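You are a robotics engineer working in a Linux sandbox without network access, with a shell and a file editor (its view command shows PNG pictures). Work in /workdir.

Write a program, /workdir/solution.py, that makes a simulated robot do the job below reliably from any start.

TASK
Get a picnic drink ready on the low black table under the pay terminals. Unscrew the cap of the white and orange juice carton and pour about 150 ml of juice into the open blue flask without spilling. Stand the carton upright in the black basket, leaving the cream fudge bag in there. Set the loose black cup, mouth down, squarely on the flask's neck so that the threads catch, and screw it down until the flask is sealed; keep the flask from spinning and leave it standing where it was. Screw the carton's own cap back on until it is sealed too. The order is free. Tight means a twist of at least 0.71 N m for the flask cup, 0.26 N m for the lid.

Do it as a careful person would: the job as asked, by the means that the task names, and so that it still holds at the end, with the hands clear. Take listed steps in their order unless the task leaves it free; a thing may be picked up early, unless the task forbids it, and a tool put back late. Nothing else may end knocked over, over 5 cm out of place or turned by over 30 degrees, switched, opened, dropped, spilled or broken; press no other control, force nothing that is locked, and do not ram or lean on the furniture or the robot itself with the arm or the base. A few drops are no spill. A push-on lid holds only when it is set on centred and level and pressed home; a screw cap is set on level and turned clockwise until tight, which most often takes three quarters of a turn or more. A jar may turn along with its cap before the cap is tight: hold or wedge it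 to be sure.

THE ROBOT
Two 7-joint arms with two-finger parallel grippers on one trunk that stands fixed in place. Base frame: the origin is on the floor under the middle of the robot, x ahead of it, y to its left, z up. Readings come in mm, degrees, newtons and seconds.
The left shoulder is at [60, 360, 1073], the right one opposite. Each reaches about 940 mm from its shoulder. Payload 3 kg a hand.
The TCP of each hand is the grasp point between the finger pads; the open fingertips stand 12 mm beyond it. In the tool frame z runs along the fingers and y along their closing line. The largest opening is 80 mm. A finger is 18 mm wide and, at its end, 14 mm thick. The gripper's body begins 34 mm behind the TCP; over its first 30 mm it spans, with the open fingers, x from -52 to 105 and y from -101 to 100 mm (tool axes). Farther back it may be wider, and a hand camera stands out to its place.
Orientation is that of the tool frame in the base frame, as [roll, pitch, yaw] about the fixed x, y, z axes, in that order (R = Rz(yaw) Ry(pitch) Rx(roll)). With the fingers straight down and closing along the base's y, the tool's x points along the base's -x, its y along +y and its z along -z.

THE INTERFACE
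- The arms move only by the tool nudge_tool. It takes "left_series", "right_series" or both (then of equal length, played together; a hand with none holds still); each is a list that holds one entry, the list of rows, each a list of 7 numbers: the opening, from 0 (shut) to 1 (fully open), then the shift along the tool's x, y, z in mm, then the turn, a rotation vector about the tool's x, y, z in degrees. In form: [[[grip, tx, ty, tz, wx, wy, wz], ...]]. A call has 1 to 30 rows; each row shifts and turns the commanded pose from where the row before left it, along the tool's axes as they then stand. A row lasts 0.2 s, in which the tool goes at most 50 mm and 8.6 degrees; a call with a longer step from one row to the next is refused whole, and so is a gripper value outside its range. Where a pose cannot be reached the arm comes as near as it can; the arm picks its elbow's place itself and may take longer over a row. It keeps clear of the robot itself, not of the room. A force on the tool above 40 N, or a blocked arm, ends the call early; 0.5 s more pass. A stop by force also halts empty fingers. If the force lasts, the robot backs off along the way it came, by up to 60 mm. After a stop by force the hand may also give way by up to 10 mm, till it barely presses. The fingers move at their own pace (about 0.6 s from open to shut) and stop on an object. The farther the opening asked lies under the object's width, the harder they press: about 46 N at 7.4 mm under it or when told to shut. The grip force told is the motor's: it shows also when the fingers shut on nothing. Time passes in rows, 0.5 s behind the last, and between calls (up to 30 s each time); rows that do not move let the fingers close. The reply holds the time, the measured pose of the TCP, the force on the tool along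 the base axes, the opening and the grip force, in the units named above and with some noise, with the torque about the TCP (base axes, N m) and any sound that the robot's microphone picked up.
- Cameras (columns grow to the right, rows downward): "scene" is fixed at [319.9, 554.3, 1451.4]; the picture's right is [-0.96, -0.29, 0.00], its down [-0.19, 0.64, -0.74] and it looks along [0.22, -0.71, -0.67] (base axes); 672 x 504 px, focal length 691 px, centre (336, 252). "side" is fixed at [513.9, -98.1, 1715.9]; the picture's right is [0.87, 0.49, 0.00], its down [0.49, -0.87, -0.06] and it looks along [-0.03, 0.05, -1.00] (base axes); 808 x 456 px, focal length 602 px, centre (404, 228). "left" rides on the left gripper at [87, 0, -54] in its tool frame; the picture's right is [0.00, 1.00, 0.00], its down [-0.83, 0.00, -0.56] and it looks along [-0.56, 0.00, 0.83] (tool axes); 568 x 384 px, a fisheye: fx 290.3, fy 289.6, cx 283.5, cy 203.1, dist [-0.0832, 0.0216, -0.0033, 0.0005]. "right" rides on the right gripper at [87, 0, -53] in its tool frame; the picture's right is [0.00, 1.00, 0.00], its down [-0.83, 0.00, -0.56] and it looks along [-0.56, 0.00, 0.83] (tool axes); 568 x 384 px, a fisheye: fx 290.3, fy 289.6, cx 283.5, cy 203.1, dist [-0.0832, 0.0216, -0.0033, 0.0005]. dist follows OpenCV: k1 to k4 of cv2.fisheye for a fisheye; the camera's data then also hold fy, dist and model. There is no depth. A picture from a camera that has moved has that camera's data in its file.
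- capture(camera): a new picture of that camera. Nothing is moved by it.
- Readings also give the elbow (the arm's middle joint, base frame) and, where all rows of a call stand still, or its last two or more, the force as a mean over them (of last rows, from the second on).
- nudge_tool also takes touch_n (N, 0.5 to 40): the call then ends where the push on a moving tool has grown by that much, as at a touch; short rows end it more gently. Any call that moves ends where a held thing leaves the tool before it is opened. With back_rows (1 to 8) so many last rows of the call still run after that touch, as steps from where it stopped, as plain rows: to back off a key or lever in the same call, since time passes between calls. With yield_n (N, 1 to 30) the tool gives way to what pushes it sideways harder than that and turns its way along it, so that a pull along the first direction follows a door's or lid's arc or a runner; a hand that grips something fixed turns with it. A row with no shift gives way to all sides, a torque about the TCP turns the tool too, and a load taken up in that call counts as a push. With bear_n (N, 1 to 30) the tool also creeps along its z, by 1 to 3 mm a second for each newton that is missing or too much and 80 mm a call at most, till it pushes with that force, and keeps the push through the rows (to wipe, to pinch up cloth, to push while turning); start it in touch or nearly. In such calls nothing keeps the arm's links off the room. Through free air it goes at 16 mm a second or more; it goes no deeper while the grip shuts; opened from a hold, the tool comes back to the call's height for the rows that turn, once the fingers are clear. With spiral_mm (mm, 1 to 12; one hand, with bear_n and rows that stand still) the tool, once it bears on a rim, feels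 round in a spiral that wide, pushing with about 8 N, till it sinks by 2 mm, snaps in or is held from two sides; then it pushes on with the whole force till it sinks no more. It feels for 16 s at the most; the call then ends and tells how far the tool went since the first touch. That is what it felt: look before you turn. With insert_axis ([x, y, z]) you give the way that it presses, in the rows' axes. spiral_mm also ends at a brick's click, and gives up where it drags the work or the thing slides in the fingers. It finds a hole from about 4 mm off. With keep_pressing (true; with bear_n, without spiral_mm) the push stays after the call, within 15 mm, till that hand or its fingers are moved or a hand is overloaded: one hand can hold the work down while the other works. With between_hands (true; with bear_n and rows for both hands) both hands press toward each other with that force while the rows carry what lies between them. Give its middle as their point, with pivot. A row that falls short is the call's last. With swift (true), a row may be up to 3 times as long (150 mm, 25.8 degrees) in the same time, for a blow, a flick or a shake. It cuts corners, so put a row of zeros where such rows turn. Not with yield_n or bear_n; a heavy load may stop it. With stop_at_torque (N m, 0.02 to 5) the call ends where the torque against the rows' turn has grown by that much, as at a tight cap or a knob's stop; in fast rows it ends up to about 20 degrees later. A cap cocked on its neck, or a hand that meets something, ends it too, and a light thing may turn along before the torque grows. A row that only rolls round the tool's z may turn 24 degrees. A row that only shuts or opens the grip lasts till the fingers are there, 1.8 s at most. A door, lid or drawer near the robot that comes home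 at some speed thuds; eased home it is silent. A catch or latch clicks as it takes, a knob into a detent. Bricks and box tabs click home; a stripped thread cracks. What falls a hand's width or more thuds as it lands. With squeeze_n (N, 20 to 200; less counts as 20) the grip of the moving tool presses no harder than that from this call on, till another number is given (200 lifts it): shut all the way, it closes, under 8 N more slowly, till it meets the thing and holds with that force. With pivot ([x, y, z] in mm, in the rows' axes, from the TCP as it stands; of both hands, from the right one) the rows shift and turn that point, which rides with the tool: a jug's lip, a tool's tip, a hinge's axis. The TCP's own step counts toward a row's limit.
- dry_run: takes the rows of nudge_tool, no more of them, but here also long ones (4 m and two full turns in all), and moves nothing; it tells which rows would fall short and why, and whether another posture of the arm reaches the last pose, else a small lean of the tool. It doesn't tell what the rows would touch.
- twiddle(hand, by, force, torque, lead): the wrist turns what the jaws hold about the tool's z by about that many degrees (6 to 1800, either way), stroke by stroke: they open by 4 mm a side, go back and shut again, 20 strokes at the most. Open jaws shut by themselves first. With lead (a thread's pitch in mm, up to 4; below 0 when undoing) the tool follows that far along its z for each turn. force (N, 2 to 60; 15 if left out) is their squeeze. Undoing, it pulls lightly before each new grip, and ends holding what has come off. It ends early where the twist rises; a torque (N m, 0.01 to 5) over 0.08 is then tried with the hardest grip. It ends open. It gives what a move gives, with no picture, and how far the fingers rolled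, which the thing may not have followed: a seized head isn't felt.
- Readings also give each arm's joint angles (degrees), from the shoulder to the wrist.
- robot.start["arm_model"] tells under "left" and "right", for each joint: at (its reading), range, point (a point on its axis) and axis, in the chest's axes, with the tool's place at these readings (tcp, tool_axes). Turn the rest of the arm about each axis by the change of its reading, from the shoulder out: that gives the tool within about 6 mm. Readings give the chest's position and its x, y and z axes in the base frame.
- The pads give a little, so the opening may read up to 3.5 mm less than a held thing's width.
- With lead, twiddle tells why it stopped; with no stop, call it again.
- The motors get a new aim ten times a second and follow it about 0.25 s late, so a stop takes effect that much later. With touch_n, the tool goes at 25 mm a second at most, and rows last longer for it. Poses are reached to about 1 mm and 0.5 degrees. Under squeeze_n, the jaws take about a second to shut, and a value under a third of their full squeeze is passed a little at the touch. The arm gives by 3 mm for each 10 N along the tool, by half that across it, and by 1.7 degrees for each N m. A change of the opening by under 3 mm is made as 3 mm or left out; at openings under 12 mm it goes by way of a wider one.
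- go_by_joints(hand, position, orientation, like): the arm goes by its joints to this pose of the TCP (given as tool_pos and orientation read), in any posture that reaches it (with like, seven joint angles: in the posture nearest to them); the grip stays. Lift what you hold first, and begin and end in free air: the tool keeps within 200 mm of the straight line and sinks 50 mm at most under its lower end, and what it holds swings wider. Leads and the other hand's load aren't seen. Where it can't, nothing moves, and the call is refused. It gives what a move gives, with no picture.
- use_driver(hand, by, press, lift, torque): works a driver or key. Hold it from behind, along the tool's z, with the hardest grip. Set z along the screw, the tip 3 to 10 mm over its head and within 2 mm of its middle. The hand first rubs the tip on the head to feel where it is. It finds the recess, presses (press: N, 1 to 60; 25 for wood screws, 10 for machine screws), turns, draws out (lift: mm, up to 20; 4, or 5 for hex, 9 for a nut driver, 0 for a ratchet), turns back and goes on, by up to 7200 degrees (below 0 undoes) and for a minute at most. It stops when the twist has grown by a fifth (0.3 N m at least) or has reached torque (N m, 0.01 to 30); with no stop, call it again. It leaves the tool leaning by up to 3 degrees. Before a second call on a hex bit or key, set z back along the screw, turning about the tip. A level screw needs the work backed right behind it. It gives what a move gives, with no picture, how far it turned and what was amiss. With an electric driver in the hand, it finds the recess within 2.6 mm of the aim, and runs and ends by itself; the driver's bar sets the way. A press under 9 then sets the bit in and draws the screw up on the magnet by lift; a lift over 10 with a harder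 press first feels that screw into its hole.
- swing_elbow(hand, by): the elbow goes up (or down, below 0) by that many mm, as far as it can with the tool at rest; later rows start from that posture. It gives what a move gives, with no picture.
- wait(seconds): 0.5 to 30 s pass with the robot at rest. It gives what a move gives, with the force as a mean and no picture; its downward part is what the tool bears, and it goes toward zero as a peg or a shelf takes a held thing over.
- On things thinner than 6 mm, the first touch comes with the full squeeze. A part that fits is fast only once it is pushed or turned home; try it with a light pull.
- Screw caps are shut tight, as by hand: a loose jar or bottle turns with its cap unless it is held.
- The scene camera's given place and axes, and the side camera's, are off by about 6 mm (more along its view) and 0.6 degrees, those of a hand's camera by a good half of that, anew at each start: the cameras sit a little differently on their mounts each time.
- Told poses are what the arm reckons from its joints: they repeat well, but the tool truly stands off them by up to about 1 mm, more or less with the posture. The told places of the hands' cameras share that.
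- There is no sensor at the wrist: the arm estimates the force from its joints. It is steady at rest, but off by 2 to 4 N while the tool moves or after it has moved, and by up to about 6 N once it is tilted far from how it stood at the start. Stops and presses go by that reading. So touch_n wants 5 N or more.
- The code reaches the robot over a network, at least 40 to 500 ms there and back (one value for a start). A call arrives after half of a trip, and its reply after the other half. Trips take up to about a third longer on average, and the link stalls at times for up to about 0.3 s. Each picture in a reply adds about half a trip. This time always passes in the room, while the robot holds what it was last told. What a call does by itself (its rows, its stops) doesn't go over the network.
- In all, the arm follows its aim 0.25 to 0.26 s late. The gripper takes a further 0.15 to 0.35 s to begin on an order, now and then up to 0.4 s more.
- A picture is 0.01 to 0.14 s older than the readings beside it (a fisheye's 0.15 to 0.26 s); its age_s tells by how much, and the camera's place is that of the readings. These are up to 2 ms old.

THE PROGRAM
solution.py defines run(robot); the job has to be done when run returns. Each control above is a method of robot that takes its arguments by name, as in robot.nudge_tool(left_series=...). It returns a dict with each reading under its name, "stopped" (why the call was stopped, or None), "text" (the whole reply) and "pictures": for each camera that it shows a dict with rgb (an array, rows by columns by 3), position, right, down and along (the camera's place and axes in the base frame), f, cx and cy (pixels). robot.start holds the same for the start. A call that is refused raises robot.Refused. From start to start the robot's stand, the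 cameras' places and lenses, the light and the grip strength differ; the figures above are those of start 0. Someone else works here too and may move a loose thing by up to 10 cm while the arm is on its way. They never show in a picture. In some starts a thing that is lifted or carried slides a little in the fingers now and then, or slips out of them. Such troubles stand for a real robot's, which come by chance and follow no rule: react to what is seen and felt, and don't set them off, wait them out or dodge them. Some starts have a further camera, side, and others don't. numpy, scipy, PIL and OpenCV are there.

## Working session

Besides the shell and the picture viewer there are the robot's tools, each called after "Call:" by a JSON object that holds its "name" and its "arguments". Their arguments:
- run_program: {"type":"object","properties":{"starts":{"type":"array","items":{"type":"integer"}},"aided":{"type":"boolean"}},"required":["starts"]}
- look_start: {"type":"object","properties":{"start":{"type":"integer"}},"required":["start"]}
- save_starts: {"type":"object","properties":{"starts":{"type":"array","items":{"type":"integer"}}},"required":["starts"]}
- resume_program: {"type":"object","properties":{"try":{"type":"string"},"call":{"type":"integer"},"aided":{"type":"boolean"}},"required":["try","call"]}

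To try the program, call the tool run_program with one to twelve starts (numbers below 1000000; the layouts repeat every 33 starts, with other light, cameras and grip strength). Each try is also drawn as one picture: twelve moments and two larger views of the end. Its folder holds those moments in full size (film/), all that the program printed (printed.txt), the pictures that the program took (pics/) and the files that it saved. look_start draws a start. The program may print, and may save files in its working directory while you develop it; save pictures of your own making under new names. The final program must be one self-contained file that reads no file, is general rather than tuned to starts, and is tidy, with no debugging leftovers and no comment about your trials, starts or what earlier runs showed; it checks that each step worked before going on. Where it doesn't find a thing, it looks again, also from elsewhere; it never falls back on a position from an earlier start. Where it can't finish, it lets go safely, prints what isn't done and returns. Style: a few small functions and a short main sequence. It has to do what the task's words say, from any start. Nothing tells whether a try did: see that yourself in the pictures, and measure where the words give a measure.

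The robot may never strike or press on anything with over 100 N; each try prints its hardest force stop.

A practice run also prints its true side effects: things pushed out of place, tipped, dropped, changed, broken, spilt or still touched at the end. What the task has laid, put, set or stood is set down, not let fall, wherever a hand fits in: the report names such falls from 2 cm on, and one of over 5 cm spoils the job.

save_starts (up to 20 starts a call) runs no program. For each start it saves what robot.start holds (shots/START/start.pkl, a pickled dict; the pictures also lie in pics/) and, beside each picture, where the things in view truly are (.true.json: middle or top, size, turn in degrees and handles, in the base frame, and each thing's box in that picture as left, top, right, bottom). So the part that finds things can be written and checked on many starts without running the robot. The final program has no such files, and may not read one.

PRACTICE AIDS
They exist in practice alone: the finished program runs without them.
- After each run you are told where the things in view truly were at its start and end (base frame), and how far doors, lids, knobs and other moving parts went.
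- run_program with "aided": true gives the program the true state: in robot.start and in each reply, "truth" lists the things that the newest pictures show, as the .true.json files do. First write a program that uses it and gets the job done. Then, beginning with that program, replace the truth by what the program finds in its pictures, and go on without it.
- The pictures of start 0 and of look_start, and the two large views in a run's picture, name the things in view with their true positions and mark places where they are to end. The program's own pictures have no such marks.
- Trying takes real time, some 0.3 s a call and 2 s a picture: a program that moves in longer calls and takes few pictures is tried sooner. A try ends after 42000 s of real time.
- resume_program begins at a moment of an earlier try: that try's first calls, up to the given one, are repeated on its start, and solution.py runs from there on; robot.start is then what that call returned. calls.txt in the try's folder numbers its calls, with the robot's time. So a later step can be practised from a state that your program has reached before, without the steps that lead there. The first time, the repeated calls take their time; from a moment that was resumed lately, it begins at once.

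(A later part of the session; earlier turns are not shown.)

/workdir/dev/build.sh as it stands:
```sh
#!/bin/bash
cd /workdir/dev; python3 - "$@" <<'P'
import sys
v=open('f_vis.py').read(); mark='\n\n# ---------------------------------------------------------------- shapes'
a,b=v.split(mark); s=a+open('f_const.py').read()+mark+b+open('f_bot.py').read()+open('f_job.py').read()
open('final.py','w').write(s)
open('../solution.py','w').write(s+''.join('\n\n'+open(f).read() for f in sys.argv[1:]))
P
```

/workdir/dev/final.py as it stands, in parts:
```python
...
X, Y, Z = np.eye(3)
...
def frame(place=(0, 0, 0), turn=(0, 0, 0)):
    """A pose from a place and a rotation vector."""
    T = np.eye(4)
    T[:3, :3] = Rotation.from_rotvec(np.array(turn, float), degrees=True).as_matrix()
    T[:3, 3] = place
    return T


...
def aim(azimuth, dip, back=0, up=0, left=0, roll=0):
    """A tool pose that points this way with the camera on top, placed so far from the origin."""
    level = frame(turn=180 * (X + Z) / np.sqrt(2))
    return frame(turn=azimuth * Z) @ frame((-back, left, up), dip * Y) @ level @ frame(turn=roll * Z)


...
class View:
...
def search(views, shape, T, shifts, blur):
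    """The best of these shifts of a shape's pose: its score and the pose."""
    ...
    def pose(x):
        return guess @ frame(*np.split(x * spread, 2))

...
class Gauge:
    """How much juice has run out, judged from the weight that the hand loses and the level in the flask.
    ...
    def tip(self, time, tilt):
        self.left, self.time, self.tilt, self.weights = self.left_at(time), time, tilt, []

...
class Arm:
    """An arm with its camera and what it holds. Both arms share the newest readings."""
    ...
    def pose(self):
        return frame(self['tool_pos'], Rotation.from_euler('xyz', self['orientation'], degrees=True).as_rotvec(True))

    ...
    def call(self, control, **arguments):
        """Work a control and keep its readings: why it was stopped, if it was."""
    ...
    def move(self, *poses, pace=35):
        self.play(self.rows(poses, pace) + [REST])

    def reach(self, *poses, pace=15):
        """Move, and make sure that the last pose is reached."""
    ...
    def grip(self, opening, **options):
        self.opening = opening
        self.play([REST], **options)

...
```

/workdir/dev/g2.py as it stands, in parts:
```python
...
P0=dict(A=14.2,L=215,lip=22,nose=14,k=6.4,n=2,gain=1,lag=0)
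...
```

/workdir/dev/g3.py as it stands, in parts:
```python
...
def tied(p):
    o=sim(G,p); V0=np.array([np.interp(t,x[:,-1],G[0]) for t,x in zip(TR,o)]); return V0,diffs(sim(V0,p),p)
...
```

Call:
{"name": "run_program", "arguments": {"starts": [100,101,102,103,104,105,106,107,108,109,110,111], "aided": true}}

```text
start 100: the program ran to its end; ended at 283 s after 184 calls; force stops 1, the hardest at 61 N; side effects: none; picture: runs/019_start100/film.png
truly, at the start (base frame, mm): juice carton middle [570.0, 180.0, 672.0], turned 180.0 degrees; vacuum flask middle [619.0, -95.0, 682.0], turned 180.0 degrees; black plastic basket top [693.0, 106.0, 558.0], turned -101.0 degrees; left terminal finish key middle [616.0, -161.0, 1010.0], slid to -0.0 (shut 0.0, open 3.0); left terminal remove key middle [625.0, -133.0, 1010.0], slid to -0.0 (shut 0.0, open 3.0); left terminal cancel key middle [634.0, -106.0, 1010.0], slid to -0.0 (shut 0.0, open 3.0); right terminal cancel key middle [531.0, -419.0, 1010.0], slid to -0.0 (shut 0.0, open 3.0); right terminal remove key middle [521.0, -447.0, 1010.0], slid to -0.0 (shut 0.0, open 3.0); right terminal finish key middle [512.0, -474.0, 1010.0], slid to -0.0 (shut 0.0, open 3.0); lid middle [570.0, 180.0, 787.0], turned 180.0 degrees
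truly, at the end (base frame, mm): juice carton middle [571.0, 175.0, 672.0], turned 179.0 degrees; vacuum flask middle [619.0, -95.0, 682.0], turned 180.0 degrees; black plastic basket top [693.0, 106.0, 558.0], turned -101.0 degrees; lid middle [571.0, 175.0, 790.0], turned -8.0 degrees; flask cup middle [520.0, -45.0, 589.0], turned 178.0 degrees; laminated offer sheet middle [612.0, 55.0, 555.0], turned -101.0 degrees; fudge bag middle [681.0, 29.0, 604.0], turned -99.0 degrees; black plastic basket middle [693.0, 106.0, 598.0], turned -105.0 degrees; left terminal cancel key middle [634.0, -106.0, 1010.0], slid to -0.0 (shut 0.0, open 3.0); left terminal remove key middle [625.0, -133.0, 1010.0], slid to -0.0 (shut 0.0, open 3.0); left terminal finish key middle [616.0, -161.0, 1010.0], slid to -0.0 (shut 0.0, open 3.0); bin ring lid middle [567.0, -355.0, 340.0], turned 180.0 degrees
truly, parts that move: left terminal finish key slides from 0 (shut) to 3 (open) mm: -0 at the start, -0 to -0 on the way, -0 at the end; left terminal remove key slides from 0 (shut) to 3 (open) mm: -0 at the start, -0 to -0 on the way, -0 at the end; left terminal cancel key slides from 0 (shut) to 3 (open) mm: -0 at the start, -0 to -0 on the way, -0 at the end; right terminal cancel key slides from 0 (shut) to 3 (open) mm: -0 at the start, -0 to -0 on the way, -0 at the end; right terminal remove key slides from 0 (shut) to 3 (open) mm: -0 at the start, -0 to -0 on the way, -0 at the end; right terminal finish key slides from 0 (shut) to 3 (open) mm: -0 at the start, -0 to -0 on the way, -0 at the end
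gauge 130; level 140; gauge 150; level 157; Poured about 153 ml.
Stopped: the right hand was stopped in row 4 (right hand): the force on the tool passed its limit at 61 N (the readings are from after the stop); the commanded pose is now the measured one. Not done: dump

start 101: the program ran to its end; ended at 241 s after 152 calls; force stops 1, the hardest at 66 N; side effects: none; picture: runs/019_start101/film.png
truly, at the start (base frame, mm): juice carton middle [570.0, 130.0, 672.0], turned 180.0 degrees; vacuum flask middle [619.0, -145.0, 682.0], turned 180.0 degrees; black plastic basket top [693.0, 56.0, 558.0], turned -101.0 degrees; left terminal finish key middle [616.0, -211.0, 1010.0], slid to -0.0 (shut 0.0, open 3.0); left terminal remove key middle [625.0, -183.0, 1010.0], slid to -0.0 (shut 0.0, open 3.0); left terminal cancel key middle [634.0, -156.0, 1010.0], slid to -0.0 (shut 0.0, open 3.0); right terminal cancel key middle [531.0, -469.0, 1010.0], slid to -0.0 (shut 0.0, open 3.0); right terminal remove key middle [521.0, -497.0, 1010.0], slid to -0.0 (shut 0.0, open 3.0); lid middle [570.0, 130.0, 787.0], turned 180.0 degrees; right terminal finish key middle [512.0, -524.0, 1010.0], slid to -0.0 (shut 0.0, open 3.0)
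truly, at the end (base frame, mm): juice carton middle [569.0, 126.0, 672.0], turned 179.0 degrees; vacuum flask middle [619.0, -145.0, 682.0], turned 180.0 degrees; black plastic basket top [693.0, 56.0, 558.0], turned -101.0 degrees; lid middle [569.0, 126.0, 790.0], turned -11.0 degrees; flask cup middle [524.0, -98.0, 589.0], turned 171.0 degrees; laminated offer sheet middle [612.0, 5.0, 555.0], turned -101.0 degrees; fudge bag middle [681.0, -21.0, 604.0], turned -99.0 degrees; black plastic basket middle [693.0, 56.0, 598.0], turned -105.0 degrees; left terminal cancel key middle [634.0, -156.0, 1010.0], slid to -0.0 (shut 0.0, open 3.0); left terminal remove key middle [625.0, -183.0, 1010.0], slid to -0.0 (shut 0.0, open 3.0); left terminal finish key middle [616.0, -211.0, 1010.0], slid to -0.0 (shut 0.0, open 3.0); crumpled carrier bag middle [587.0, 125.0, 346.0], its own corners [[485.0, 202.0, 269.0], [452.0, 86.0, 272.0], [743.0, 41.0, 352.0], [748.0, 145.0, 364.0]], 61% lying open; bin ring lid middle [567.0, -405.0, 340.0], turned 180.0 degrees
truly, parts that move: left terminal finish key slides from 0 (shut) to 3 (open) mm: -0 at the start, -0 to -0 on the way, -0 at the end; left terminal remove key slides from 0 (shut) to 3 (open) mm: -0 at the start, -0 to -0 on the way, -0 at the end; left terminal cancel key slides from 0 (shut) to 3 (open) mm: -0 at the start, -0 to -0 on the way, -0 at the end; right terminal cancel key slides from 0 (shut) to 3 (open) mm: -0 at the start, -0 to -0 on the way, -0 at the end; right terminal remove key slides from 0 (shut) to 3 (open) mm: -0 at the start, -0 to -0 on the way, -0 at the end; right terminal finish key slides from 0 (shut) to 3 (open) mm: -0 at the start, -0 to -0 on the way, -0 at the end
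gauge 130; level 145; Poured about 145 ml.
Stopped: the right hand was stopped in row 4 (right hand): the force on the tool passed its limit at 66 N (the readings are from after the stop); the commanded pose is now the measured one. Not done: dump

start 102: the program ran to its end; ended at 295 s after 171 calls; force stops 1, the hardest at 54 N; side effects: none; picture: runs/019_start102/film.png
truly, at the start (base frame, mm): juice carton middle [570.0, 80.0, 672.0], turned 180.0 degrees; vacuum flask middle [619.0, -195.0, 682.0], turned 180.0 degrees; black plastic basket top [693.0, 6.0, 558.0], turned -101.0 degrees; left terminal finish key middle [616.0, -261.0, 1010.0], slid to -0.0 (shut 0.0, open 3.0); left terminal remove key middle [625.0, -233.0, 1010.0], slid to -0.0 (shut 0.0, open 3.0); left terminal cancel key middle [634.0, -206.0, 1010.0], slid to -0.0 (shut 0.0, open 3.0); right terminal cancel key middle [531.0, -519.0, 1010.0], slid to -0.0 (shut 0.0, open 3.0); right terminal remove key middle [521.0, -547.0, 1010.0], slid to -0.0 (shut 0.0, open 3.0); lid middle [570.0, 80.0, 787.0], turned 180.0 degrees; right terminal finish key middle [512.0, -574.0, 1010.0], slid to -0.0 (shut 0.0, open 3.0)
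truly, at the end (base frame, mm): juice carton middle [570.0, 80.0, 672.0], turned 180.0 degrees; vacuum flask middle [619.0, -195.0, 682.0], turned 180.0 degrees; black plastic basket top [693.0, 6.0, 558.0], turned -101.0 degrees; lid middle [570.0, 80.0, 790.0], turned 0.0 degrees; flask cup middle [523.0, -147.0, 589.0], turned 180.0 degrees; laminated offer sheet middle [612.0, -45.0, 555.0], turned -101.0 degrees; fudge bag middle [681.0, -71.0, 604.0], turned -99.0 degrees; black plastic basket middle [693.0, 6.0, 598.0], turned -105.0 degrees; left terminal cancel key middle [634.0, -206.0, 1010.0], slid to -0.0 (shut 0.0, open 3.0); left terminal remove key middle [625.0, -233.0, 1010.0], slid to -0.0 (shut 0.0, open 3.0); left terminal finish key middle [616.0, -261.0, 1010.0], slid to -0.0 (shut 0.0, open 3.0); crumpled carrier bag middle [587.0, 75.0, 346.0], its own corners [[485.0, 152.0, 269.0], [452.0, 36.0, 272.0], [743.0, -9.0, 352.0], [748.0, 95.0, 364.0]], 61% lying open; bin ring lid middle [567.0, -455.0, 340.0], turned 180.0 degrees
truly, parts that move: left terminal finish key slides from 0 (shut) to 3 (open) mm: -0 at the start, -0 to -0 on the way, -0 at the end; left terminal remove key slides from 0 (shut) to 3 (open) mm: -0 at the start, -0 to -0 on the way, -0 at the end; left terminal cancel key slides from 0 (shut) to 3 (open) mm: -0 at the start, -0 to -0 on the way, -0 at the end; right terminal cancel key slides from 0 (shut) to 3 (open) mm: -0 at the start, -0 to -0 on the way, -0 at the end; right terminal remove key slides from 0 (shut) to 3 (open) mm: -0 at the start, -0 to -0 on the way, -0 at the end; right terminal finish key slides from 0 (shut) to 3 (open) mm: -0 at the start, -0 to -0 on the way, -0 at the end
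gauge 130; level 134; gauge 150; level 152; Poured about 151 ml.
Stopped: the right hand was stopped in row 4 (right hand): the force on the tool passed its limit at 54 N (the readings are from after the stop); the commanded pose is now the measured one. Not done: dump

start 103: the program ran to its end; ended at 228 s after 147 calls; force stops 1, the hardest at 53 N; side effects: none; picture: runs/019_start103/film.png
truly, at the start (base frame, mm): juice carton middle [570.0, 180.0, 672.0], turned 180.0 degrees; vacuum flask middle [619.0, -95.0, 682.0], turned 180.0 degrees; black plastic basket top [693.0, 106.0, 558.0], turned -101.0 degrees; left terminal finish key middle [616.0, -161.0, 1010.0], slid to -0.0 (shut 0.0, open 3.0); left terminal remove key middle [625.0, -133.0, 1010.0], slid to -0.0 (shut 0.0, open 3.0); left terminal cancel key middle [634.0, -106.0, 1010.0], slid to -0.0 (shut 0.0, open 3.0); right terminal cancel key middle [531.0, -419.0, 1010.0], slid to -0.0 (shut 0.0, open 3.0); right terminal remove key middle [521.0, -447.0, 1010.0], slid to -0.0 (shut 0.0, open 3.0); right terminal finish key middle [512.0, -474.0, 1010.0], slid to -0.0 (shut 0.0, open 3.0); lid middle [570.0, 180.0, 787.0], turned 180.0 degrees
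truly, at the end (base frame, mm): juice carton middle [567.0, 179.0, 672.0], turned 180.0 degrees; vacuum flask middle [619.0, -95.0, 682.0], turned 180.0 degrees; black plastic basket top [693.0, 106.0, 558.0], turned -101.0 degrees; lid middle [567.0, 179.0, 790.0], turned -6.0 degrees; flask cup middle [523.0, -47.0, 589.0], turned 178.0 degrees; laminated offer sheet middle [612.0, 55.0, 555.0], turned -101.0 degrees; fudge bag middle [681.0, 29.0, 604.0], turned -99.0 degrees; black plastic basket middle [693.0, 106.0, 598.0], turned -105.0 degrees; left terminal cancel key middle [634.0, -106.0, 1010.0], slid to -0.0 (shut 0.0, open 3.0); left terminal remove key middle [625.0, -133.0, 1010.0], slid to -0.0 (shut 0.0, open 3.0); left terminal finish key middle [616.0, -161.0, 1010.0], slid to -0.0 (shut 0.0, open 3.0); crumpled carrier bag middle [587.0, 175.0, 346.0], its own corners [[485.0, 252.0, 269.0], [452.0, 136.0, 272.0], [743.0, 91.0, 352.0], [748.0, 195.0, 364.0]], 61% lying open; bin ring lid middle [567.0, -355.0, 340.0], turned 180.0 degrees
truly, parts that move: left terminal finish key slides from 0 (shut) to 3 (open) mm: -0 at the start, -0 to -0 on the way, -0 at the end; left terminal remove key slides from 0 (shut) to 3 (open) mm: -0 at the start, -0 to -0 on the way, -0 at the end; left terminal cancel key slides from 0 (shut) to 3 (open) mm: -0 at the start, -0 to -0 on the way, -0 at the end; right terminal cancel key slides from 0 (shut) to 3 (open) mm: -0 at the start, -0 to -0 on the way, -0 at the end; right terminal remove key slides from 0 (shut) to 3 (open) mm: -0 at the start, -0 to -0 on the way, -0 at the end; right terminal finish key slides from 0 (shut) to 3 (open) mm: -0 at the start, -0 to -0 on the way, -0 at the end
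gauge 130; level 147; Poured about 147 ml.
Stopped: the right hand was stopped in row 4 (right hand): the force on the tool passed its limit at 53 N (the readings are from after the stop); the commanded pose is now the measured one. Not done: dump

start 104: the program ran to its end; ended at 263 s after 171 calls; force stops 1, the hardest at 61 N; side effects: none; picture: runs/019_start104/film.png
truly, at the start (base frame, mm): juice carton middle [570.0, 130.0, 672.0], turned 180.0 degrees; vacuum flask middle [619.0, -145.0, 682.0], turned -180.0 degrees; black plastic basket top [693.0, 56.0, 558.0], turned -101.0 degrees; left terminal finish key middle [616.0, -211.0, 1010.0], slid to -0.0 (shut 0.0, open 3.0); left terminal remove key middle [625.0, -183.0, 1010.0], slid to -0.0 (shut 0.0, open 3.0); left terminal cancel key middle [634.0, -156.0, 1010.0], slid to -0.0 (shut 0.0, open 3.0); right terminal cancel key middle [531.0, -469.0, 1010.0], slid to -0.0 (shut 0.0, open 3.0); lid middle [570.0, 130.0, 787.0], turned 180.0 degrees; right terminal remove key middle [522.0, -497.0, 1010.0], slid to -0.0 (shut 0.0, open 3.0); right terminal finish key middle [513.0, -524.0, 1010.0], slid to -0.0 (shut 0.0, open 3.0)
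truly, at the end (base frame, mm): juice carton middle [570.0, 124.0, 672.0], turned 180.0 degrees; vacuum flask middle [619.0, -145.0, 682.0], turned 180.0 degrees; black plastic basket top [693.0, 56.0, 558.0], turned -101.0 degrees; lid middle [570.0, 124.0, 790.0], turned 1.0 degrees; flask cup middle [523.0, -94.0, 589.0], turned 178.0 degrees; laminated offer sheet middle [612.0, 5.0, 555.0], turned -100.0 degrees; fudge bag middle [681.0, -21.0, 604.0], turned -99.0 degrees; black plastic basket middle [693.0, 56.0, 598.0], turned -105.0 degrees; left terminal cancel key middle [634.0, -156.0, 1010.0], slid to -0.0 (shut 0.0, open 3.0); left terminal remove key middle [625.0, -183.0, 1010.0], slid to -0.0 (shut 0.0, open 3.0); left terminal finish key middle [616.0, -211.0, 1010.0], slid to -0.0 (shut 0.0, open 3.0); bin ring lid middle [567.0, -405.0, 340.0], turned 180.0 degrees
truly, parts that move: left terminal finish key slides from 0 (shut) to 3 (open) mm: -0 at the start, -0 to -0 on the way, -0 at the end; left terminal remove key slides from 0 (shut) to 3 (open) mm: -0 at the start, -0 to -0 on the way, -0 at the end; left terminal cancel key slides from 0 (shut) to 3 (open) mm: -0 at the start, -0 to -0 on the way, -0 at the end; right terminal cancel key slides from 0 (shut) to 3 (open) mm: -0 at the start, -0 to -0 on the way, -0 at the end; right terminal remove key slides from 0 (shut) to 3 (open) mm: -0 at the start, -0 to -0 on the way, -0 at the end; right terminal finish key slides from 0 (shut) to 3 (open) mm: -0 at the start, -0 to -0 on the way, -0 at the end
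gauge 130; level 119; gauge 149; level 150; Poured about 150 ml.
Stopped: the right hand was stopped in row 4 (right hand): the force on the tool passed its limit at 61 N (the readings are from after the stop); the commanded pose is now the measured one. Not done: dump

start 105: the program ran to its end; ended at 269 s after 182 calls; force stops 1, the hardest at 67 N; side effects: none; picture: runs/019_start105/film.png
truly, at the start (base frame, mm): juice carton middle [570.0, 80.0, 672.0], turned 180.0 degrees; vacuum flask middle [619.0, -195.0, 682.0], turned 180.0 degrees; black plastic basket top [693.0, 6.0, 558.0], turned -101.0 degrees; left terminal finish key middle [616.0, -261.0, 1010.0], slid to -0.0 (shut 0.0, open 3.0); left terminal remove key middle [625.0, -233.0, 1010.0], slid to -0.0 (shut 0.0, open 3.0); left terminal cancel key middle [634.0, -206.0, 1010.0], slid to -0.0 (shut 0.0, open 3.0); right terminal cancel key middle [531.0, -519.0, 1010.0], slid to -0.0 (shut 0.0, open 3.0); right terminal remove key middle [521.0, -547.0, 1010.0], slid to -0.0 (shut 0.0, open 3.0); right terminal finish key middle [512.0, -574.0, 1010.0], slid to -0.0 (shut 0.0, open 3.0); lid middle [570.0, 80.0, 787.0], turned 180.0 degrees
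truly, at the end (base frame, mm): juice carton middle [573.0, 77.0, 672.0], turned -179.0 degrees; vacuum flask middle [619.0, -195.0, 682.0], turned 180.0 degrees; black plastic basket top [693.0, 6.0, 558.0], turned -101.0 degrees; lid middle [573.0, 77.0, 790.0], turned 3.0 degrees; flask cup middle [523.0, -150.0, 589.0], turned 169.0 degrees; laminated offer sheet middle [612.0, -45.0, 555.0], turned -101.0 degrees; fudge bag middle [681.0, -71.0, 604.0], turned -99.0 degrees; black plastic basket middle [693.0, 6.0, 598.0], turned -105.0 degrees; left terminal cancel key middle [634.0, -206.0, 1010.0], slid to -0.0 (shut 0.0, open 3.0); crumpled carrier bag middle [545.0, -96.0, 353.0], its own corners [[473.0, -191.0, 323.0], [571.0, -212.0, 350.0], [638.0, -9.0, 353.0], [521.0, 23.0, 323.0]], 62% lying open; left terminal remove key middle [625.0, -233.0, 1010.0], slid to -0.0 (shut 0.0, open 3.0); left terminal finish key middle [616.0, -261.0, 1010.0], slid to -0.0 (shut 0.0, open 3.0); crumpled carrier bag middle [587.0, 75.0, 346.0], its own corners [[485.0, 152.0, 269.0], [452.0, 36.0, 272.0], [743.0, -9.0, 352.0], [748.0, 95.0, 364.0]], 61% lying open; bin ring lid middle [567.0, -455.0, 340.0], turned 180.0 degrees
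truly, parts that move: left terminal finish key slides from 0 (shut) to 3 (open) mm: -0 at the start, -0 to -0 on the way, -0 at the end; left terminal remove key slides from 0 (shut) to 3 (open) mm: -0 at the start, -0 to -0 on the way, -0 at the end; left terminal cancel key slides from 0 (shut) to 3 (open) mm: -0 at the start, -0 to -0 on the way, -0 at the end; right terminal cancel key slides from 0 (shut) to 3 (open) mm: -0 at the start, -0 to -0 on the way, -0 at the end; right terminal remove key slides from 0 (shut) to 3 (open) mm: -0 at the start, -0 to -0 on the way, -0 at the end; right terminal finish key slides from 0 (shut) to 3 (open) mm: -0 at the start, -0 to -0 on the way, -0 at the end
gauge 130; level 124; gauge 150; level 153; Poured about 152 ml.
Stopped: the right hand was stopped in row 4 (right hand): the force on the tool passed its limit at 67 N (the readings are from after the stop); the commanded pose is now the measured one. Not done: dump

start 106: the program ran to its end; ended at 305 s after 173 calls; force stops 1, the hardest at 53 N; side effects: none; picture: runs/019_start106/film.png
truly, at the start (base frame, mm): juice carton middle [570.0, 180.0, 672.0], turned 180.0 degrees; vacuum flask middle [619.0, -95.0, 682.0], turned 180.0 degrees; black plastic basket top [693.0, 106.0, 558.0], turned -101.0 degrees; left terminal finish key middle [616.0, -161.0, 1010.0], slid to -0.0 (shut 0.0, open 3.0); left terminal remove key middle [625.0, -133.0, 1010.0], slid to -0.0 (shut 0.0, open 3.0); left terminal cancel key middle [634.0, -106.0, 1010.0], slid to -0.0 (shut 0.0, open 3.0); right terminal cancel key middle [531.0, -419.0, 1010.0], slid to -0.0 (shut 0.0, open 3.0); right terminal remove key middle [521.0, -447.0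, 1010.0], slid to -0.0 (shut 0.0, open 3.0); lid middle [570.0, 180.0, 787.0], turned 180.0 degrees; right terminal finish key middle [512.0, -474.0, 1010.0], slid to -0.0 (shut 0.0, open 3.0)
truly, at the end (base frame, mm): juice carton middle [564.0, 178.0, 672.0], turned -180.0 degrees; vacuum flask middle [619.0, -95.0, 682.0], turned 180.0 degrees; black plastic basket top [693.0, 106.0, 558.0], turned -101.0 degrees; lid middle [564.0, 178.0, 790.0], turned -3.0 degrees; flask cup middle [527.0, -43.0, 589.0], turned 179.0 degrees; laminated offer sheet middle [612.0, 55.0, 555.0], turned -101.0 degrees; fudge bag middle [681.0, 29.0, 604.0], turned -99.0 degrees; black plastic basket middle [693.0, 106.0, 598.0], turned -105.0 degrees; left terminal cancel key middle [634.0, -106.0, 1010.0], slid to -0.0 (shut 0.0, open 3.0); left terminal remove key middle [625.0, -133.0, 1010.0], slid to -0.0 (shut 0.0, open 3.0); left terminal finish key middle [616.0, -161.0, 1010.0], slid to -0.0 (shut 0.0, open 3.0); bin ring lid middle [567.0, -355.0, 340.0], turned 180.0 degrees
truly, parts that move: left terminal finish key slides from 0 (shut) to 3 (open) mm: -0 at the start, -0 to -0 on the way, -0 at the end; left terminal remove key slides from 0 (shut) to 3 (open) mm: -0 at the start, -0 to -0 on the way, -0 at the end; left terminal cancel key slides from 0 (shut) to 3 (open) mm: -0 at the start, -0 to -0 on the way, -0 at the end; right terminal cancel key slides from 0 (shut) to 3 (open) mm: -0 at the start, -0 to -0 on the way, -0 at the end; right terminal remove key slides from 0 (shut) to 3 (open) mm: -0 at the start, -0 to -0 on the way, -0 at the end; right terminal finish key slides from 0 (shut) to 3 (open) mm: -0 at the start, -0 to -0 on the way,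 -0 at the end
gauge 130; level 129; gauge 151; level 152; Poured about 151 ml.
Stopped: the right hand was stopped in row 4 (right hand): the force on the tool passed its limit at 53 N (the readings are from after the stop); the commanded pose is now the measured one. Not done: dump

start 107: the program ran to its end; ended at 261 s after 150 calls; force stops 1, the hardest at 59 N; side effects: none; picture: runs/019_start107/film.png
truly, at the start (base frame, mm): juice carton middle [570.0, 130.0, 672.0], turned 180.0 degrees; vacuum flask middle [619.0, -145.0, 682.0], turned 180.0 degrees; black plastic basket top [693.0, 56.0, 558.0], turned -101.0 degrees; left terminal finish key middle [616.0, -211.0, 1010.0], slid to -0.0 (shut 0.0, open 3.0); left terminal remove key middle [625.0, -183.0, 1010.0], slid to -0.0 (shut 0.0, open 3.0); left terminal cancel key middle [634.0, -156.0, 1010.0], slid to -0.0 (shut 0.0, open 3.0); right terminal cancel key middle [531.0, -469.0, 1010.0], slid to -0.0 (shut 0.0, open 3.0); lid middle [570.0, 130.0, 787.0], turned 180.0 degrees
truly, at the end (base frame, mm): juice carton middle [568.0, 126.0, 672.0], turned 180.0 degrees; vacuum flask middle [619.0, -145.0, 682.0], turned 180.0 degrees; black plastic basket top [693.0, 56.0, 558.0], turned -101.0 degrees; lid middle [568.0, 126.0, 790.0], turned -1.0 degrees; flask cup middle [521.0, -98.0, 589.0], turned 173.0 degrees; laminated offer sheet middle [612.0, 5.0, 555.0], turned -101.0 degrees; fudge bag middle [681.0, -21.0, 604.0], turned -99.0 degrees; black plastic basket middle [693.0, 56.0, 598.0], turned -105.0 degrees; left terminal cancel key middle [634.0, -156.0, 1010.0], slid to -0.0 (shut 0.0, open 3.0); left terminal remove key middle [625.0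, -183.0, 1010.0], slid to -0.0 (shut 0.0, open 3.0); left terminal finish key middle [616.0, -211.0, 1010.0], slid to -0.0 (shut 0.0, open 3.0); bin ring lid middle [567.0, -405.0, 340.0], turned 180.0 degrees
truly, parts that move: left terminal finish key slides from 0 (shut) to 3 (open) mm: -0 at the start, -0 to -0 on the way, -0 at the end; left terminal remove key slides from 0 (shut) to 3 (open) mm: -0 at the start, -0 to -0 on the way, -0 at the end; left terminal cancel key slides from 0 (shut) to 3 (open) mm: -0 at the start, -0 to -0 on the way, -0 at the end; right terminal cancel key slides from 0 (shut) to 3 (open) mm: -0 at the start, -0 to -0 on the way, -0 at the end; right terminal remove key slides from 0 (shut) to 3 (open) mm: -0 at the start, -0 to -0 on the way, -0 at the end; right terminal finish key slides from 0 (shut) to 3 (open) mm: -0 at the start, -0 to -0 on the way, -0 at the end
gauge 130; level 145; Poured about 144 ml.
Stopped: the right hand was stopped in row 4 (right hand): the force on the tool passed its limit at 59 N (the readings are from after the stop); the commanded pose is now the measured one. Not done: dump

start 108: the program ran to its end; ended at 252 s after 144 calls; force stops 1, the hardest at 53 N; side effects: none; picture: runs/019_start108/film.png
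truly, at the start (base frame, mm): juice carton middle [570.0, 80.0, 672.0], turned 180.0 degrees; vacuum flask middle [619.0, -195.0, 682.0], turned 180.0 degrees; black plastic basket top [693.0, 6.0, 558.0], turned -101.0 degrees; left terminal finish key middle [616.0, -261.0, 1010.0], slid to -0.0 (shut 0.0, open 3.0); left terminal remove key middle [625.0, -233.0, 1010.0], slid to -0.0 (shut 0.0, open 3.0); left terminal cancel key middle [634.0, -206.0, 1010.0], slid to -0.0 (shut 0.0, open 3.0); right terminal cancel key middle [531.0, -519.0, 1010.0], slid to -0.0 (shut 0.0, open 3.0); right terminal remove key middle [521.0, -547.0, 1010.0], slid to -0.0 (shut 0.0, open 3.0); lid middle [570.0, 80.0, 787.0], turned 180.0 degrees
truly, at the end (base frame, mm): juice carton middle [569.0, 79.0, 672.0], turned 180.0 degrees; vacuum flask middle [619.0, -195.0, 682.0], turned 180.0 degrees; black plastic basket top [693.0, 6.0, 558.0], turned -101.0 degrees; lid middle [569.0, 79.0, 790.0], turned 2.0 degrees; flask cup middle [523.0, -147.0, 589.0], turned 179.0 degrees; laminated offer sheet middle [612.0, -45.0, 555.0], turned -101.0 degrees; fudge bag middle [681.0, -71.0, 604.0], turned -99.0 degrees; black plastic basket middle [693.0, 6.0, 598.0], turned -105.0 degrees; left terminal cancel key middle [634.0, -206.0, 1010.0], slid to -0.0 (shut 0.0, open 3.0); left terminal remove key middle [625.0, -233.0, 1010.0], slid to -0.0 (shut 0.0, open 3.0); left terminal finish key middle [616.0, -261.0, 1010.0], slid to -0.0 (shut 0.0, open 3.0); bin ring lid middle [567.0, -455.0, 340.0], turned 180.0 degrees
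truly, parts that move: left terminal finish key slides from 0 (shut) to 3 (open) mm: -0 at the start, -0 to -0 on the way, -0 at the end; left terminal remove key slides from 0 (shut) to 3 (open) mm: -0 at the start, -0 to -0 on the way, -0 at the end; left terminal cancel key slides from 0 (shut) to 3 (open) mm: -0 at the start, -0 to -0 on the way, -0 at the end; right terminal cancel key slides from 0 (shut) to 3 (open) mm: -0 at the start, -0 to -0 on the way, -0 at the end; right terminal remove key slides from 0 (shut) to 3 (open) mm: -0 at the start, -0 to -0 on the way, -0 at the end; right terminal finish key slides from 0 (shut) to 3 (open) mm: -0 at the start, -0 to -0 on the way, -0 at the end
gauge 130; level 146; Poured about 146 ml.
Stopped: the right hand was stopped in row 4 (right hand): the force on the tool passed its limit at 53 N (the readings are from after the stop); the commanded pose is now the measured one. Not done: dump

start 109: the program ran to its end; ended at 338 s after 180 calls; force stops 1, the hardest at 67 N; side effects: none; picture: runs/019_start109/film.png
truly, at the start (base frame, mm): juice carton middle [570.0, 180.0, 672.0], turned 180.0 degrees; vacuum flask middle [619.0, -95.0, 682.0], turned 180.0 degrees; black plastic basket top [693.0, 106.0, 558.0], turned -101.0 degrees; left terminal finish key middle [616.0, -161.0, 1010.0], slid to -0.0 (shut 0.0, open 3.0); left terminal remove key middle [625.0, -133.0, 1010.0], slid to -0.0 (shut 0.0, open 3.0); left terminal cancel key middle [634.0, -106.0, 1010.0], slid to -0.0 (shut 0.0, open 3.0); right terminal cancel key middle [531.0, -419.0, 1010.0], slid to -0.0 (shut 0.0, open 3.0); right terminal remove key middle [521.0, -447.0, 1010.0], slid to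 -0.0 (shut 0.0, open 3.0); right terminal finish key middle [512.0, -474.0, 1010.0], slid to -0.0 (shut 0.0, open 3.0); lid middle [570.0, 180.0, 787.0], turned 180.0 degrees
truly, at the end (base frame, mm): juice carton middle [566.0, 174.0, 672.0], turned -179.0 degrees; vacuum flask middle [619.0, -95.0, 682.0], turned 180.0 degrees; black plastic basket top [693.0, 106.0, 558.0], turned -101.0 degrees; lid middle [566.0, 174.0, 790.0], turned -10.0 degrees; flask cup middle [517.0, -45.0, 589.0], turned 177.0 degrees; laminated offer sheet middle [612.0, 55.0, 555.0], turned -101.0 degrees; fudge bag middle [681.0, 29.0, 604.0], turned -99.0 degrees; black plastic basket middle [693.0, 106.0, 598.0], turned -105.0 degrees; left terminal cancel key middle [634.0, -106.0, 1010.0], slid to -0.0 (shut 0.0, open 3.0); left terminal remove key middle [625.0, -133.0, 1010.0], slid to -0.0 (shut 0.0, open 3.0); left terminal finish key middle [616.0, -161.0, 1010.0], slid to -0.0 (shut 0.0, open 3.0); bin ring lid middle [567.0, -355.0, 340.0], turned 180.0 degrees
truly, parts that move: left terminal finish key slides from 0 (shut) to 3 (open) mm: -0 at the start, -0 to -0 on the way, -0 at the end; left terminal remove key slides from 0 (shut) to 3 (open) mm: -0 at the start, -0 to -0 on the way, -0 at the end; left terminal cancel key slides from 0 (shut) to 3 (open) mm: -0 at the start, -0 to -0 on the way, -0 at the end; right terminal cancel key slides from 0 (shut) to 3 (open) mm: -0 at the start, -0 to -0 on the way, -0 at the end; right terminal remove key slides from 0 (shut) to 3 (open) mm: -0 at the start, -0 to -0 on the way, -0 at the end; right terminal finish key slides from 0 (shut) to 3 (open) mm: -0 at the start, -0 to -0 on the way, -0 at the end
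gauge 130; level 129; gauge 150; level 152; Poured about 151 ml.
Stopped: the right hand was stopped in row 4 (right hand): the force on the tool passed its limit at 67 N (the readings are from after the stop); the commanded pose is now the measured one. Not done: dump

start 110: the program ran to its end; ended at 274 s after 186 calls; force stops 1, the hardest at 40 N; side effects: none; picture: runs/019_start110/film.png
truly, at the start (base frame, mm): juice carton middle [570.0, 130.0, 672.0], turned -180.0 degrees; vacuum flask middle [619.0, -145.0, 682.0], turned -180.0 degrees; black plastic basket top [693.0, 56.0, 558.0], turned -101.0 degrees; left terminal finish key middle [616.0, -211.0, 1010.0], slid to -0.0 (shut 0.0, open 3.0); left terminal remove key middle [625.0, -183.0, 1010.0], slid to -0.0 (shut 0.0, open 3.0); left terminal cancel key middle [634.0, -156.0, 1010.0], slid to -0.0 (shut 0.0, open 3.0); right terminal cancel key middle [531.0, -469.0, 1010.0], slid to -0.0 (shut 0.0, open 3.0); right terminal remove key middle [522.0, -497.0, 1010.0], slid to -0.0 (shut 0.0, open 3.0); right terminal finish key middle [513.0, -524.0, 1010.0], slid to -0.0 (shut 0.0, open 3.0); lid middle [570.0, 130.0, 787.0], turned -180.0 degrees
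truly, at the end (base frame, mm): juice carton middle [571.0, 129.0, 672.0], turned 180.0 degrees; vacuum flask middle [619.0, -145.0, 682.0], turned 180.0 degrees; black plastic basket top [693.0, 56.0, 558.0], turned -101.0 degrees; lid middle [571.0, 129.0, 790.0], turned -1.0 degrees; flask cup middle [522.0, -101.0, 589.0], turned 177.0 degrees; laminated offer sheet middle [612.0, 5.0, 555.0], turned -101.0 degrees; fudge bag middle [681.0, -21.0, 604.0], turned -99.0 degrees; black plastic basket middle [693.0, 56.0, 598.0], turned -105.0 degrees; left terminal cancel key middle [634.0, -156.0, 1010.0], slid to -0.0 (shut 0.0, open 3.0); left terminal remove key middle [625.0, -183.0, 1010.0], slid to -0.0 (shut 0.0, open 3.0); left terminal finish key middle [616.0, -211.0, 1010.0], slid to -0.0 (shut 0.0, open 3.0); bin ring lid middle [567.0, -405.0, 340.0], turned 180.0 degrees
truly, parts that move: left terminal finish key slides from 0 (shut) to 3 (open) mm: -0 at the start, -0 to -0 on the way, -0 at the end; left terminal remove key slides from 0 (shut) to 3 (open) mm: -0 at the start, -0 to -0 on the way, -0 at the end; left terminal cancel key slides from 0 (shut) to 3 (open) mm: -0 at the start, -0 to -0 on the way, -0 at the end; right terminal cancel key slides from 0 (shut) to 3 (open) mm: -0 at the start, -0 to -0 on the way, -0 at the end; right terminal remove key slides from 0 (shut) to 3 (open) mm: -0 at the start, -0 to -0 on the way, -0 at the end; right terminal finish key slides from 0 (shut) to 3 (open) mm: -0 at the start, -0 to -0 on the way, -0 at the end
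gauge 130; level 123; gauge 150; level 153; Poured about 151 ml.
Stopped: the right hand was stopped in row 4 (right hand): the force on the tool passed its limit at 40 N (the readings are from after the stop); the commanded pose is now the measured one. Not done: dump

start 111: the program ran to its end; ended at 299 s after 167 calls; force stops 1, the hardest at 64 N; side effects: none; picture: runs/019_start111/film.png
truly, at the start (base frame, mm): juice carton middle [570.0, 80.0, 672.0], turned 180.0 degrees; vacuum flask middle [619.0, -195.0, 682.0], turned 180.0 degrees; black plastic basket top [693.0, 6.0, 558.0], turned -101.0 degrees; left terminal finish key middle [616.0, -261.0, 1010.0], slid to -0.0 (shut 0.0, open 3.0); left terminal remove key middle [625.0, -233.0, 1010.0], slid to -0.0 (shut 0.0, open 3.0); left terminal cancel key middle [634.0, -206.0, 1010.0], slid to -0.0 (shut 0.0, open 3.0); right terminal cancel key middle [531.0, -519.0, 1010.0], slid to -0.0 (shut 0.0, open 3.0); lid middle [570.0, 80.0, 787.0], turned 180.0 degrees; right terminal remove key middle [521.0, -547.0, 1010.0], slid to -0.0 (shut 0.0, open 3.0)
truly, at the end (base frame, mm): juice carton middle [569.0, 75.0, 672.0], turned 180.0 degrees; vacuum flask middle [619.0, -195.0, 682.0], turned 180.0 degrees; black plastic basket top [693.0, 6.0, 558.0], turned -101.0 degrees; lid middle [569.0, 75.0, 790.0], turned -1.0 degrees; flask cup middle [528.0, -151.0, 589.0], turned 174.0 degrees; laminated offer sheet middle [612.0, -45.0, 555.0], turned -101.0 degrees; fudge bag middle [681.0, -71.0, 604.0], turned -99.0 degrees; black plastic basket middle [693.0, 6.0, 598.0], turned -105.0 degrees; left terminal cancel key middle [634.0, -206.0, 1010.0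], slid to -0.0 (shut 0.0, open 3.0); left terminal remove key middle [625.0, -233.0, 1010.0], slid to -0.0 (shut 0.0, open 3.0); left terminal finish key middle [616.0, -261.0, 1010.0], slid to -0.0 (shut 0.0, open 3.0); crumpled carrier bag middle [587.0, 75.0, 346.0], its own corners [[485.0, 152.0, 269.0], [452.0, 36.0, 272.0], [743.0, -9.0, 352.0], [748.0, 95.0, 364.0]], 61% lying open; bin ring lid middle [567.0, -455.0, 340.0], turned 180.0 degrees
truly, parts that move: left terminal finish key slides from 0 (shut) to 3 (open) mm: -0 at the start, -0 to -0 on the way, -0 at the end; left terminal remove key slides from 0 (shut) to 3 (open) mm: -0 at the start, -0 to -0 on the way, -0 at the end; left terminal cancel key slides from 0 (shut) to 3 (open) mm: -0 at the start, -0 to -0 on the way, -0 at the end; right terminal cancel key slides from 0 (shut) to 3 (open) mm: -0 at the start, -0 to -0 on the way, -0 at the end; right terminal remove key slides from 0 (shut) to 3 (open) mm: -0 at the start, -0 to -0 on the way, -0 at the end
gauge 130; level 138; gauge 150; level 152; Poured about 151 ml.
Stopped: the right hand was stopped in row 4 (right hand): the force on the tool passed its limit at 64 N (the readings are from after the stop); the commanded pose is now the measured one. Not done: dump
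```

```bash
cd /workdir/runs; for s in 100 104 107; do sed -n '/STEP _dump/,$p' 019_start$s/log.txt | grep "^#" | cut -c1-110 | head -12 | tail -6; t=$(sed -n '/STEP _dump/,$p' 019_start$s/log.txt | grep "r capture" | head -1 | sed 's/.*t=\([0-9.]*\).*/\1/'); grep -B2 -A1 " $t" 019_start$s/calls.txt | cut -c1-80; done; for s in 100 101 102 103 104 105 106 107 108 109 110 111; do echo -n "$s "; grep "juice_shape" 019_start$s/log.txt | sed 's/.*support \([0-9.]*\) foot \(\[[^]]*\]\).*/\1 \2/' | tr '\n' ' '; tail -1 019_start$s/log.txt | grep -o "w=[0-9]*"; done
```

```text
#166 t=261.9 w=5667 r nudge_tool {'right_series': 13} -> [520.2, -85.9, 814.7] tilt 0.0 gw 79.9 gf 0.1 F [1.9,
#167 t=263.4 w=5670 r nudge_tool {'right_series': 4} -> [518.8, -87.0, 739.1] tilt 0.0 gw 79.9 gf 0.1 F [1.8, 
#168 t=263.4 w=5671 r capture {'camera': 'right'} -> [518.8, -87.0, 739.1] tilt 0.0 gw 79.9 gf 0.1 F [1.8, 0.8
#169 t=265.1 w=5675 r nudge_tool {'right_series': 4} -> [548.5, -81.6, 671.8] tilt 1.7 gw 79.9 gf 0.1 F [0.4, 
#170 t=265.9 w=5677 r nudge_tool {'right_series': 1} -> [548.2, -81.3, 672.2] tilt 1.3 gw 79.9 gf 0.0 F [1.1, 
#171 t=267.3 w=5681 r nudge_tool {'right_series': 4} -> [488.9, -76.2, 671.1] tilt 1.2 gw 79.9 gf 0.1 F [2.6, 
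165 258.8 s nudge_tool
166 261.9 s nudge_tool
167 263.4 s nudge_tool
168 263.4 s capture
169 265.1 s nudge_tool
#153 t=243.4 w=5056 r nudge_tool {'right_series': 13} -> [519.6, -137.1, 815.2] tilt 0.1 gw 79.7 gf 0.0 F [1.2
#154 t=244.7 w=5059 r nudge_tool {'right_series': 4} -> [518.6, -136.3, 738.9] tilt 0.1 gw 79.7 gf 0.1 F [1.3,
#155 t=244.7 w=5061 r capture {'camera': 'right'} -> [518.6, -136.3, 738.9] tilt 0.1 gw 79.7 gf 0.1 F [1.3, -2
#156 t=246.4 w=5066 r nudge_tool {'right_series': 4} -> [546.4, -135.0, 673.0] tilt 1.3 gw 79.7 gf 0.0 F [1.8,
#157 t=247.1 w=5069 r nudge_tool {'right_series': 1} -> [546.3, -134.8, 673.5] tilt 1.2 gw 79.7 gf 0.0 F [-0.1
#158 t=248.7 w=5073 r nudge_tool {'right_series': 5} -> [486.5, -129.7, 672.0] tilt 1.2 gw 79.7 gf 0.1 F [2.5,
152 240.2 s nudge_tool
153 243.4 s nudge_tool
154 244.7 s nudge_tool
155 244.8 s capture
#132 t=237.9 w=5035 r nudge_tool {'right_series': 13} -> [520.5, -136.5, 815.4] tilt 0.1 gw 79.7 gf 0.1 F [-2.
#133 t=239.4 w=5040 r nudge_tool {'right_series': 4} -> [519.9, -136.0, 738.7] tilt 0.1 gw 79.7 gf 0.1 F [-0.2
#134 t=239.4 w=5042 r capture {'camera': 'right'} -> [519.9, -136.0, 738.7] tilt 0.1 gw 79.7 gf 0.1 F [-0.2, 1
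#135 t=241.6 w=5048 r nudge_tool {'right_series': 4} -> [546.1, -135.5, 673.0] tilt 1.0 gw 79.7 gf 0.0 F [-0.8
#136 t=242.6 w=5052 r nudge_tool {'right_series': 1} -> [546.0, -135.3, 673.4] tilt 0.9 gw 79.7 gf 0.0 F [-2.2
#137 t=244.4 w=5058 r nudge_tool {'right_series': 5} -> [486.2, -130.3, 672.3] tilt 0.8 gw 79.7 gf 0.0 F [-0.4
131 234.5 s nudge_tool
132 237.9 s nudge_tool
133 239.4 s nudge_tool
134 239.7 s capture
100 1.0 [618.6, -96.1, 609.3] 1.0 [618.8, -94.9, 609.5] 1.0 [619.3, -94.9, 614.5] 1.0 [618.9, -94.9, 614.6] w=5715
101 1.0 [620.3, -145.9, 610.9] 1.0 [619.6, -145.9, 610.9] w=5007
102 1.0 [619.5, -195.0, 606.9] 1.0 [619.2, -195.1, 608.0] 1.0 [619.6, -195.2, 612.8] 1.0 [619.1, -195.3, 613.3] w=5578
103 1.0 [620.0, -95.6, 614.7] 1.0 [619.6, -95.5, 612.6] w=5076
104 1.0 [618.4, -145.6, 604.1] 1.0 [618.1, -145.5, 603.3] 1.0 [618.2, -145.7, 613.0] 1.0 [618.5, -145.2, 613.2] w=5114
105 1.0 [618.5, -193.2, 605.1] 1.0 [617.9, -193.9, 603.9] 1.0 [618.2, -194.4, 613.8] 1.0 [618.4, -194.2, 612.6] w=5177
106 1.0 [619.8, -96.8, 607.6] 1.0 [619.5, -96.4, 607.3] 1.0 [619.6, -97.0, 615.3] 1.0 [619.2, -96.5, 614.5] w=5557
107 1.0 [620.1, -144.9, 612.0] 1.0 [620.0, -144.9, 611.6] w=5101
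108 1.0 [619.3, -196.0, 612.2] 1.0 [619.0, -195.7, 612.1] w=5550
109 1.0 [618.7, -93.6, 606.2] 1.0 [618.6, -93.7, 606.0] 1.0 [618.8, -93.5, 613.2] 1.0 [618.9, -93.8, 613.4] w=5707
110 1.0 [617.4, -145.7, 605.5] 1.0 [618.1, -144.8, 604.6] 1.0 [618.1, -146.1, 613.5] 1.0 [618.3, -145.3, 613.6] w=5538
111 1.0 [618.6, -194.1, 610.1] 1.0 [618.3, -194.3, 608.9] 1.0 [618.8, -194.3, 614.5] 1.0 [618.7, -194.0, 613.1] w=5547
```

```bash
cd /workdir/dev; cat > x_redump.py <<'E'
def run(robot):
    r = Arm.__new__(Arm); r.robot, r.side, r.readings, r.opening, r.load = robot, 'right', dict(robot.start), 80, None
    y = min((-95, -145, -195), key=lambda y: abs(y + 9 - r.pose[1, 3])); F = frame((619, y, 555))
    r.reach(F @ aim(-5, 0, 75, 135), F @ aim(-5, 0, 7, 135), pace=10); r.grip(0, squeeze_n=200)
    r.move(F @ aim(-5, 0, 7, 225), F @ aim(-5, 0, 40, 245))
    r.move(*(F @ aim(-5, 0, 40, 245, 0, a) for a in np.arange(6, 163, 6))); print(r.tilt)
    r.call('wait', seconds=8)
E
./build.sh x_redump.py; cat > g5.py <<'E'
from g3 import *
import final as S
p=dict(P0,k=10,n=1.5,lip=26); V0,R=tied(p); V0=dict(zip([d['s'] for d in D],V0))
def predict(run,s,V):
    L=open(f'/workdir/runs/{run}_start{s}/log.txt').read().split('\n'); g=S.Gauge(0); g.filling=g.left=np.array([V]); out=[]; Z=[]
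    for l in L:
        a=l.split()
        if a and a[0] in('TIP','BACK'): g.tip(float(a[1]),float(a[2]))
        if a and a[0]=='WEIGH': g.tip(float(a[1]),g.tilt)
        if 'juice_shape' in l: Z.append(eval(re.search(r'foot (\[.*?\])',l).group(1))[2])
        if a and a[0]=='LEVEL': out.append((V-g.left[0],float(a[1]),float(a[1])+3.217*(Z[-2]-Z[-1]),float(a[-1][:-1])))
    return np.array(out)
if __name__=='__main__':
  A=[]
  for s in range(100,112):
    o=predict('019',s,V0[s]); print(s,round(V0[s]),o.round(1).tolist()); A+=list(o)
  A=np.array(A); print((A[:,1]-A[:,0]).mean(),(A[:,1]-A[:,0]).std(),(A[:,2]-A[:,0]).std())
E
python3 g5.py
```

```text
100 321 [[139.7, 140.2, 139.5, 554.9], [149.6, 156.6, 156.3, 554.9]]
101 358 [[133.5, 145.2, 145.2, 554.7]]
102 433 [[134.9, 134.2, 130.7, 555.2], [150.2, 151.6, 150.0, 555.2]]
103 425 [[144.7, 147.4, 154.1, 555.8]]
104 444 [[123.3, 118.8, 121.3, 555.4], [153.5, 150.3, 149.7, 555.4]]
105 308 [[117.2, 124.2, 128.0, 554.3], [143.1, 153.0, 156.9, 554.1]]
106 406 [[126.8, 129.1, 130.1, 556.2], [148.2, 152.4, 155.0, 556.1]]
107 362 [[132.0, 144.6, 145.9, 555.6]]
108 446 [[143.4, 146.0, 146.4, 555.7]]
109 349 [[127.0, 128.8, 129.5, 555.0], [148.4, 152.0, 151.3, 555.1]]
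110 312 [[122.0, 123.2, 126.1, 555.3], [148.6, 152.6, 152.3, 555.2]]
111 446 [[137.9, 138.3, 142.1, 554.9], [149.5, 151.8, 156.4, 554.9]]
3.354348802576639 4.331836400927755 5.217901919498331
```

Call:
{"name": "resume_program", "arguments": {"try": "019_start107", "call": 133, "aided": true}}

```text
start 107: the program ran to its end; ended at 262 s after 5 calls; force stops 0; side effects: flask tipped; spilled 7 ml or g; flask was pushed out of place; flask is still touched; open juice/cap is still touched; something was spilt; picture: runs/020_start107/film.png
truly, at the start (base frame, mm): juice carton middle [570.0, 130.0, 672.0], turned 180.0 degrees; vacuum flask middle [619.0, -145.0, 682.0], turned 180.0 degrees; black plastic basket top [693.0, 56.0, 558.0], turned -101.0 degrees; left terminal finish key middle [616.0, -211.0, 1010.0], slid to -0.0 (shut 0.0, open 3.0); left terminal remove key middle [625.0, -183.0, 1010.0], slid to -0.0 (shut 0.0, open 3.0); left terminal cancel key middle [634.0, -156.0, 1010.0], slid to -0.0 (shut 0.0, open 3.0); right terminal cancel key middle [531.0, -469.0, 1010.0], slid to -0.0 (shut 0.0, open 3.0); lid middle [570.0, 130.0, 787.0], turned 180.0 degrees
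truly, at the end (base frame, mm): juice carton middle [569.0, 127.0, 672.0], turned 180.0 degrees; vacuum flask middle [587.0, -135.0, 809.0], turned 170.0 degrees; black plastic basket top [693.0, 56.0, 558.0], turned -101.0 degrees; lid middle [589.0, 365.0, 923.0], turned 42.0 degrees; left terminal cancel key middle [634.0, -156.0, 1010.0], slid to -0.0 (shut 0.0, open 3.0); left terminal remove key middle [625.0, -183.0, 1010.0], slid to -0.0 (shut 0.0, open 3.0); flask cup middle [517.0, -100.0, 589.0], turned 180.0 degrees; left terminal finish key middle [616.0, -211.0, 1010.0], slid to -0.0 (shut 0.0, open 3.0); fudge bag middle [681.0, -21.0, 604.0], turned -99.0 degrees; laminated offer sheet middle [612.0, 5.0, 555.0], turned -101.0 degrees; black plastic basket middle [693.0, 56.0, 598.0], turned -105.0 degrees; right terminal cancel key middle [531.0, -469.0, 1010.0], slid to -0.0 (shut 0.0, open 3.0); grey resident card middle [610.0, 780.0, 920.0], turned -90.0 degrees
truly, parts that move: left terminal finish key slides from 0 (shut) to 3 (open) mm: -0 at the start, -0 to -0 on the way, -0 at the end; left terminal remove key slides from 0 (shut) to 3 (open) mm: -0 at the start, -0 to -0 on the way, -0 at the end; left terminal cancel key slides from 0 (shut) to 3 (open) mm: -0 at the start, -0 to -0 on the way, -0 at the end; right terminal cancel key slides from 0 (shut) to 3 (open) mm: -0 at the start, -0 to -0 on the way, -0 at the end
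148.39999999999998
```

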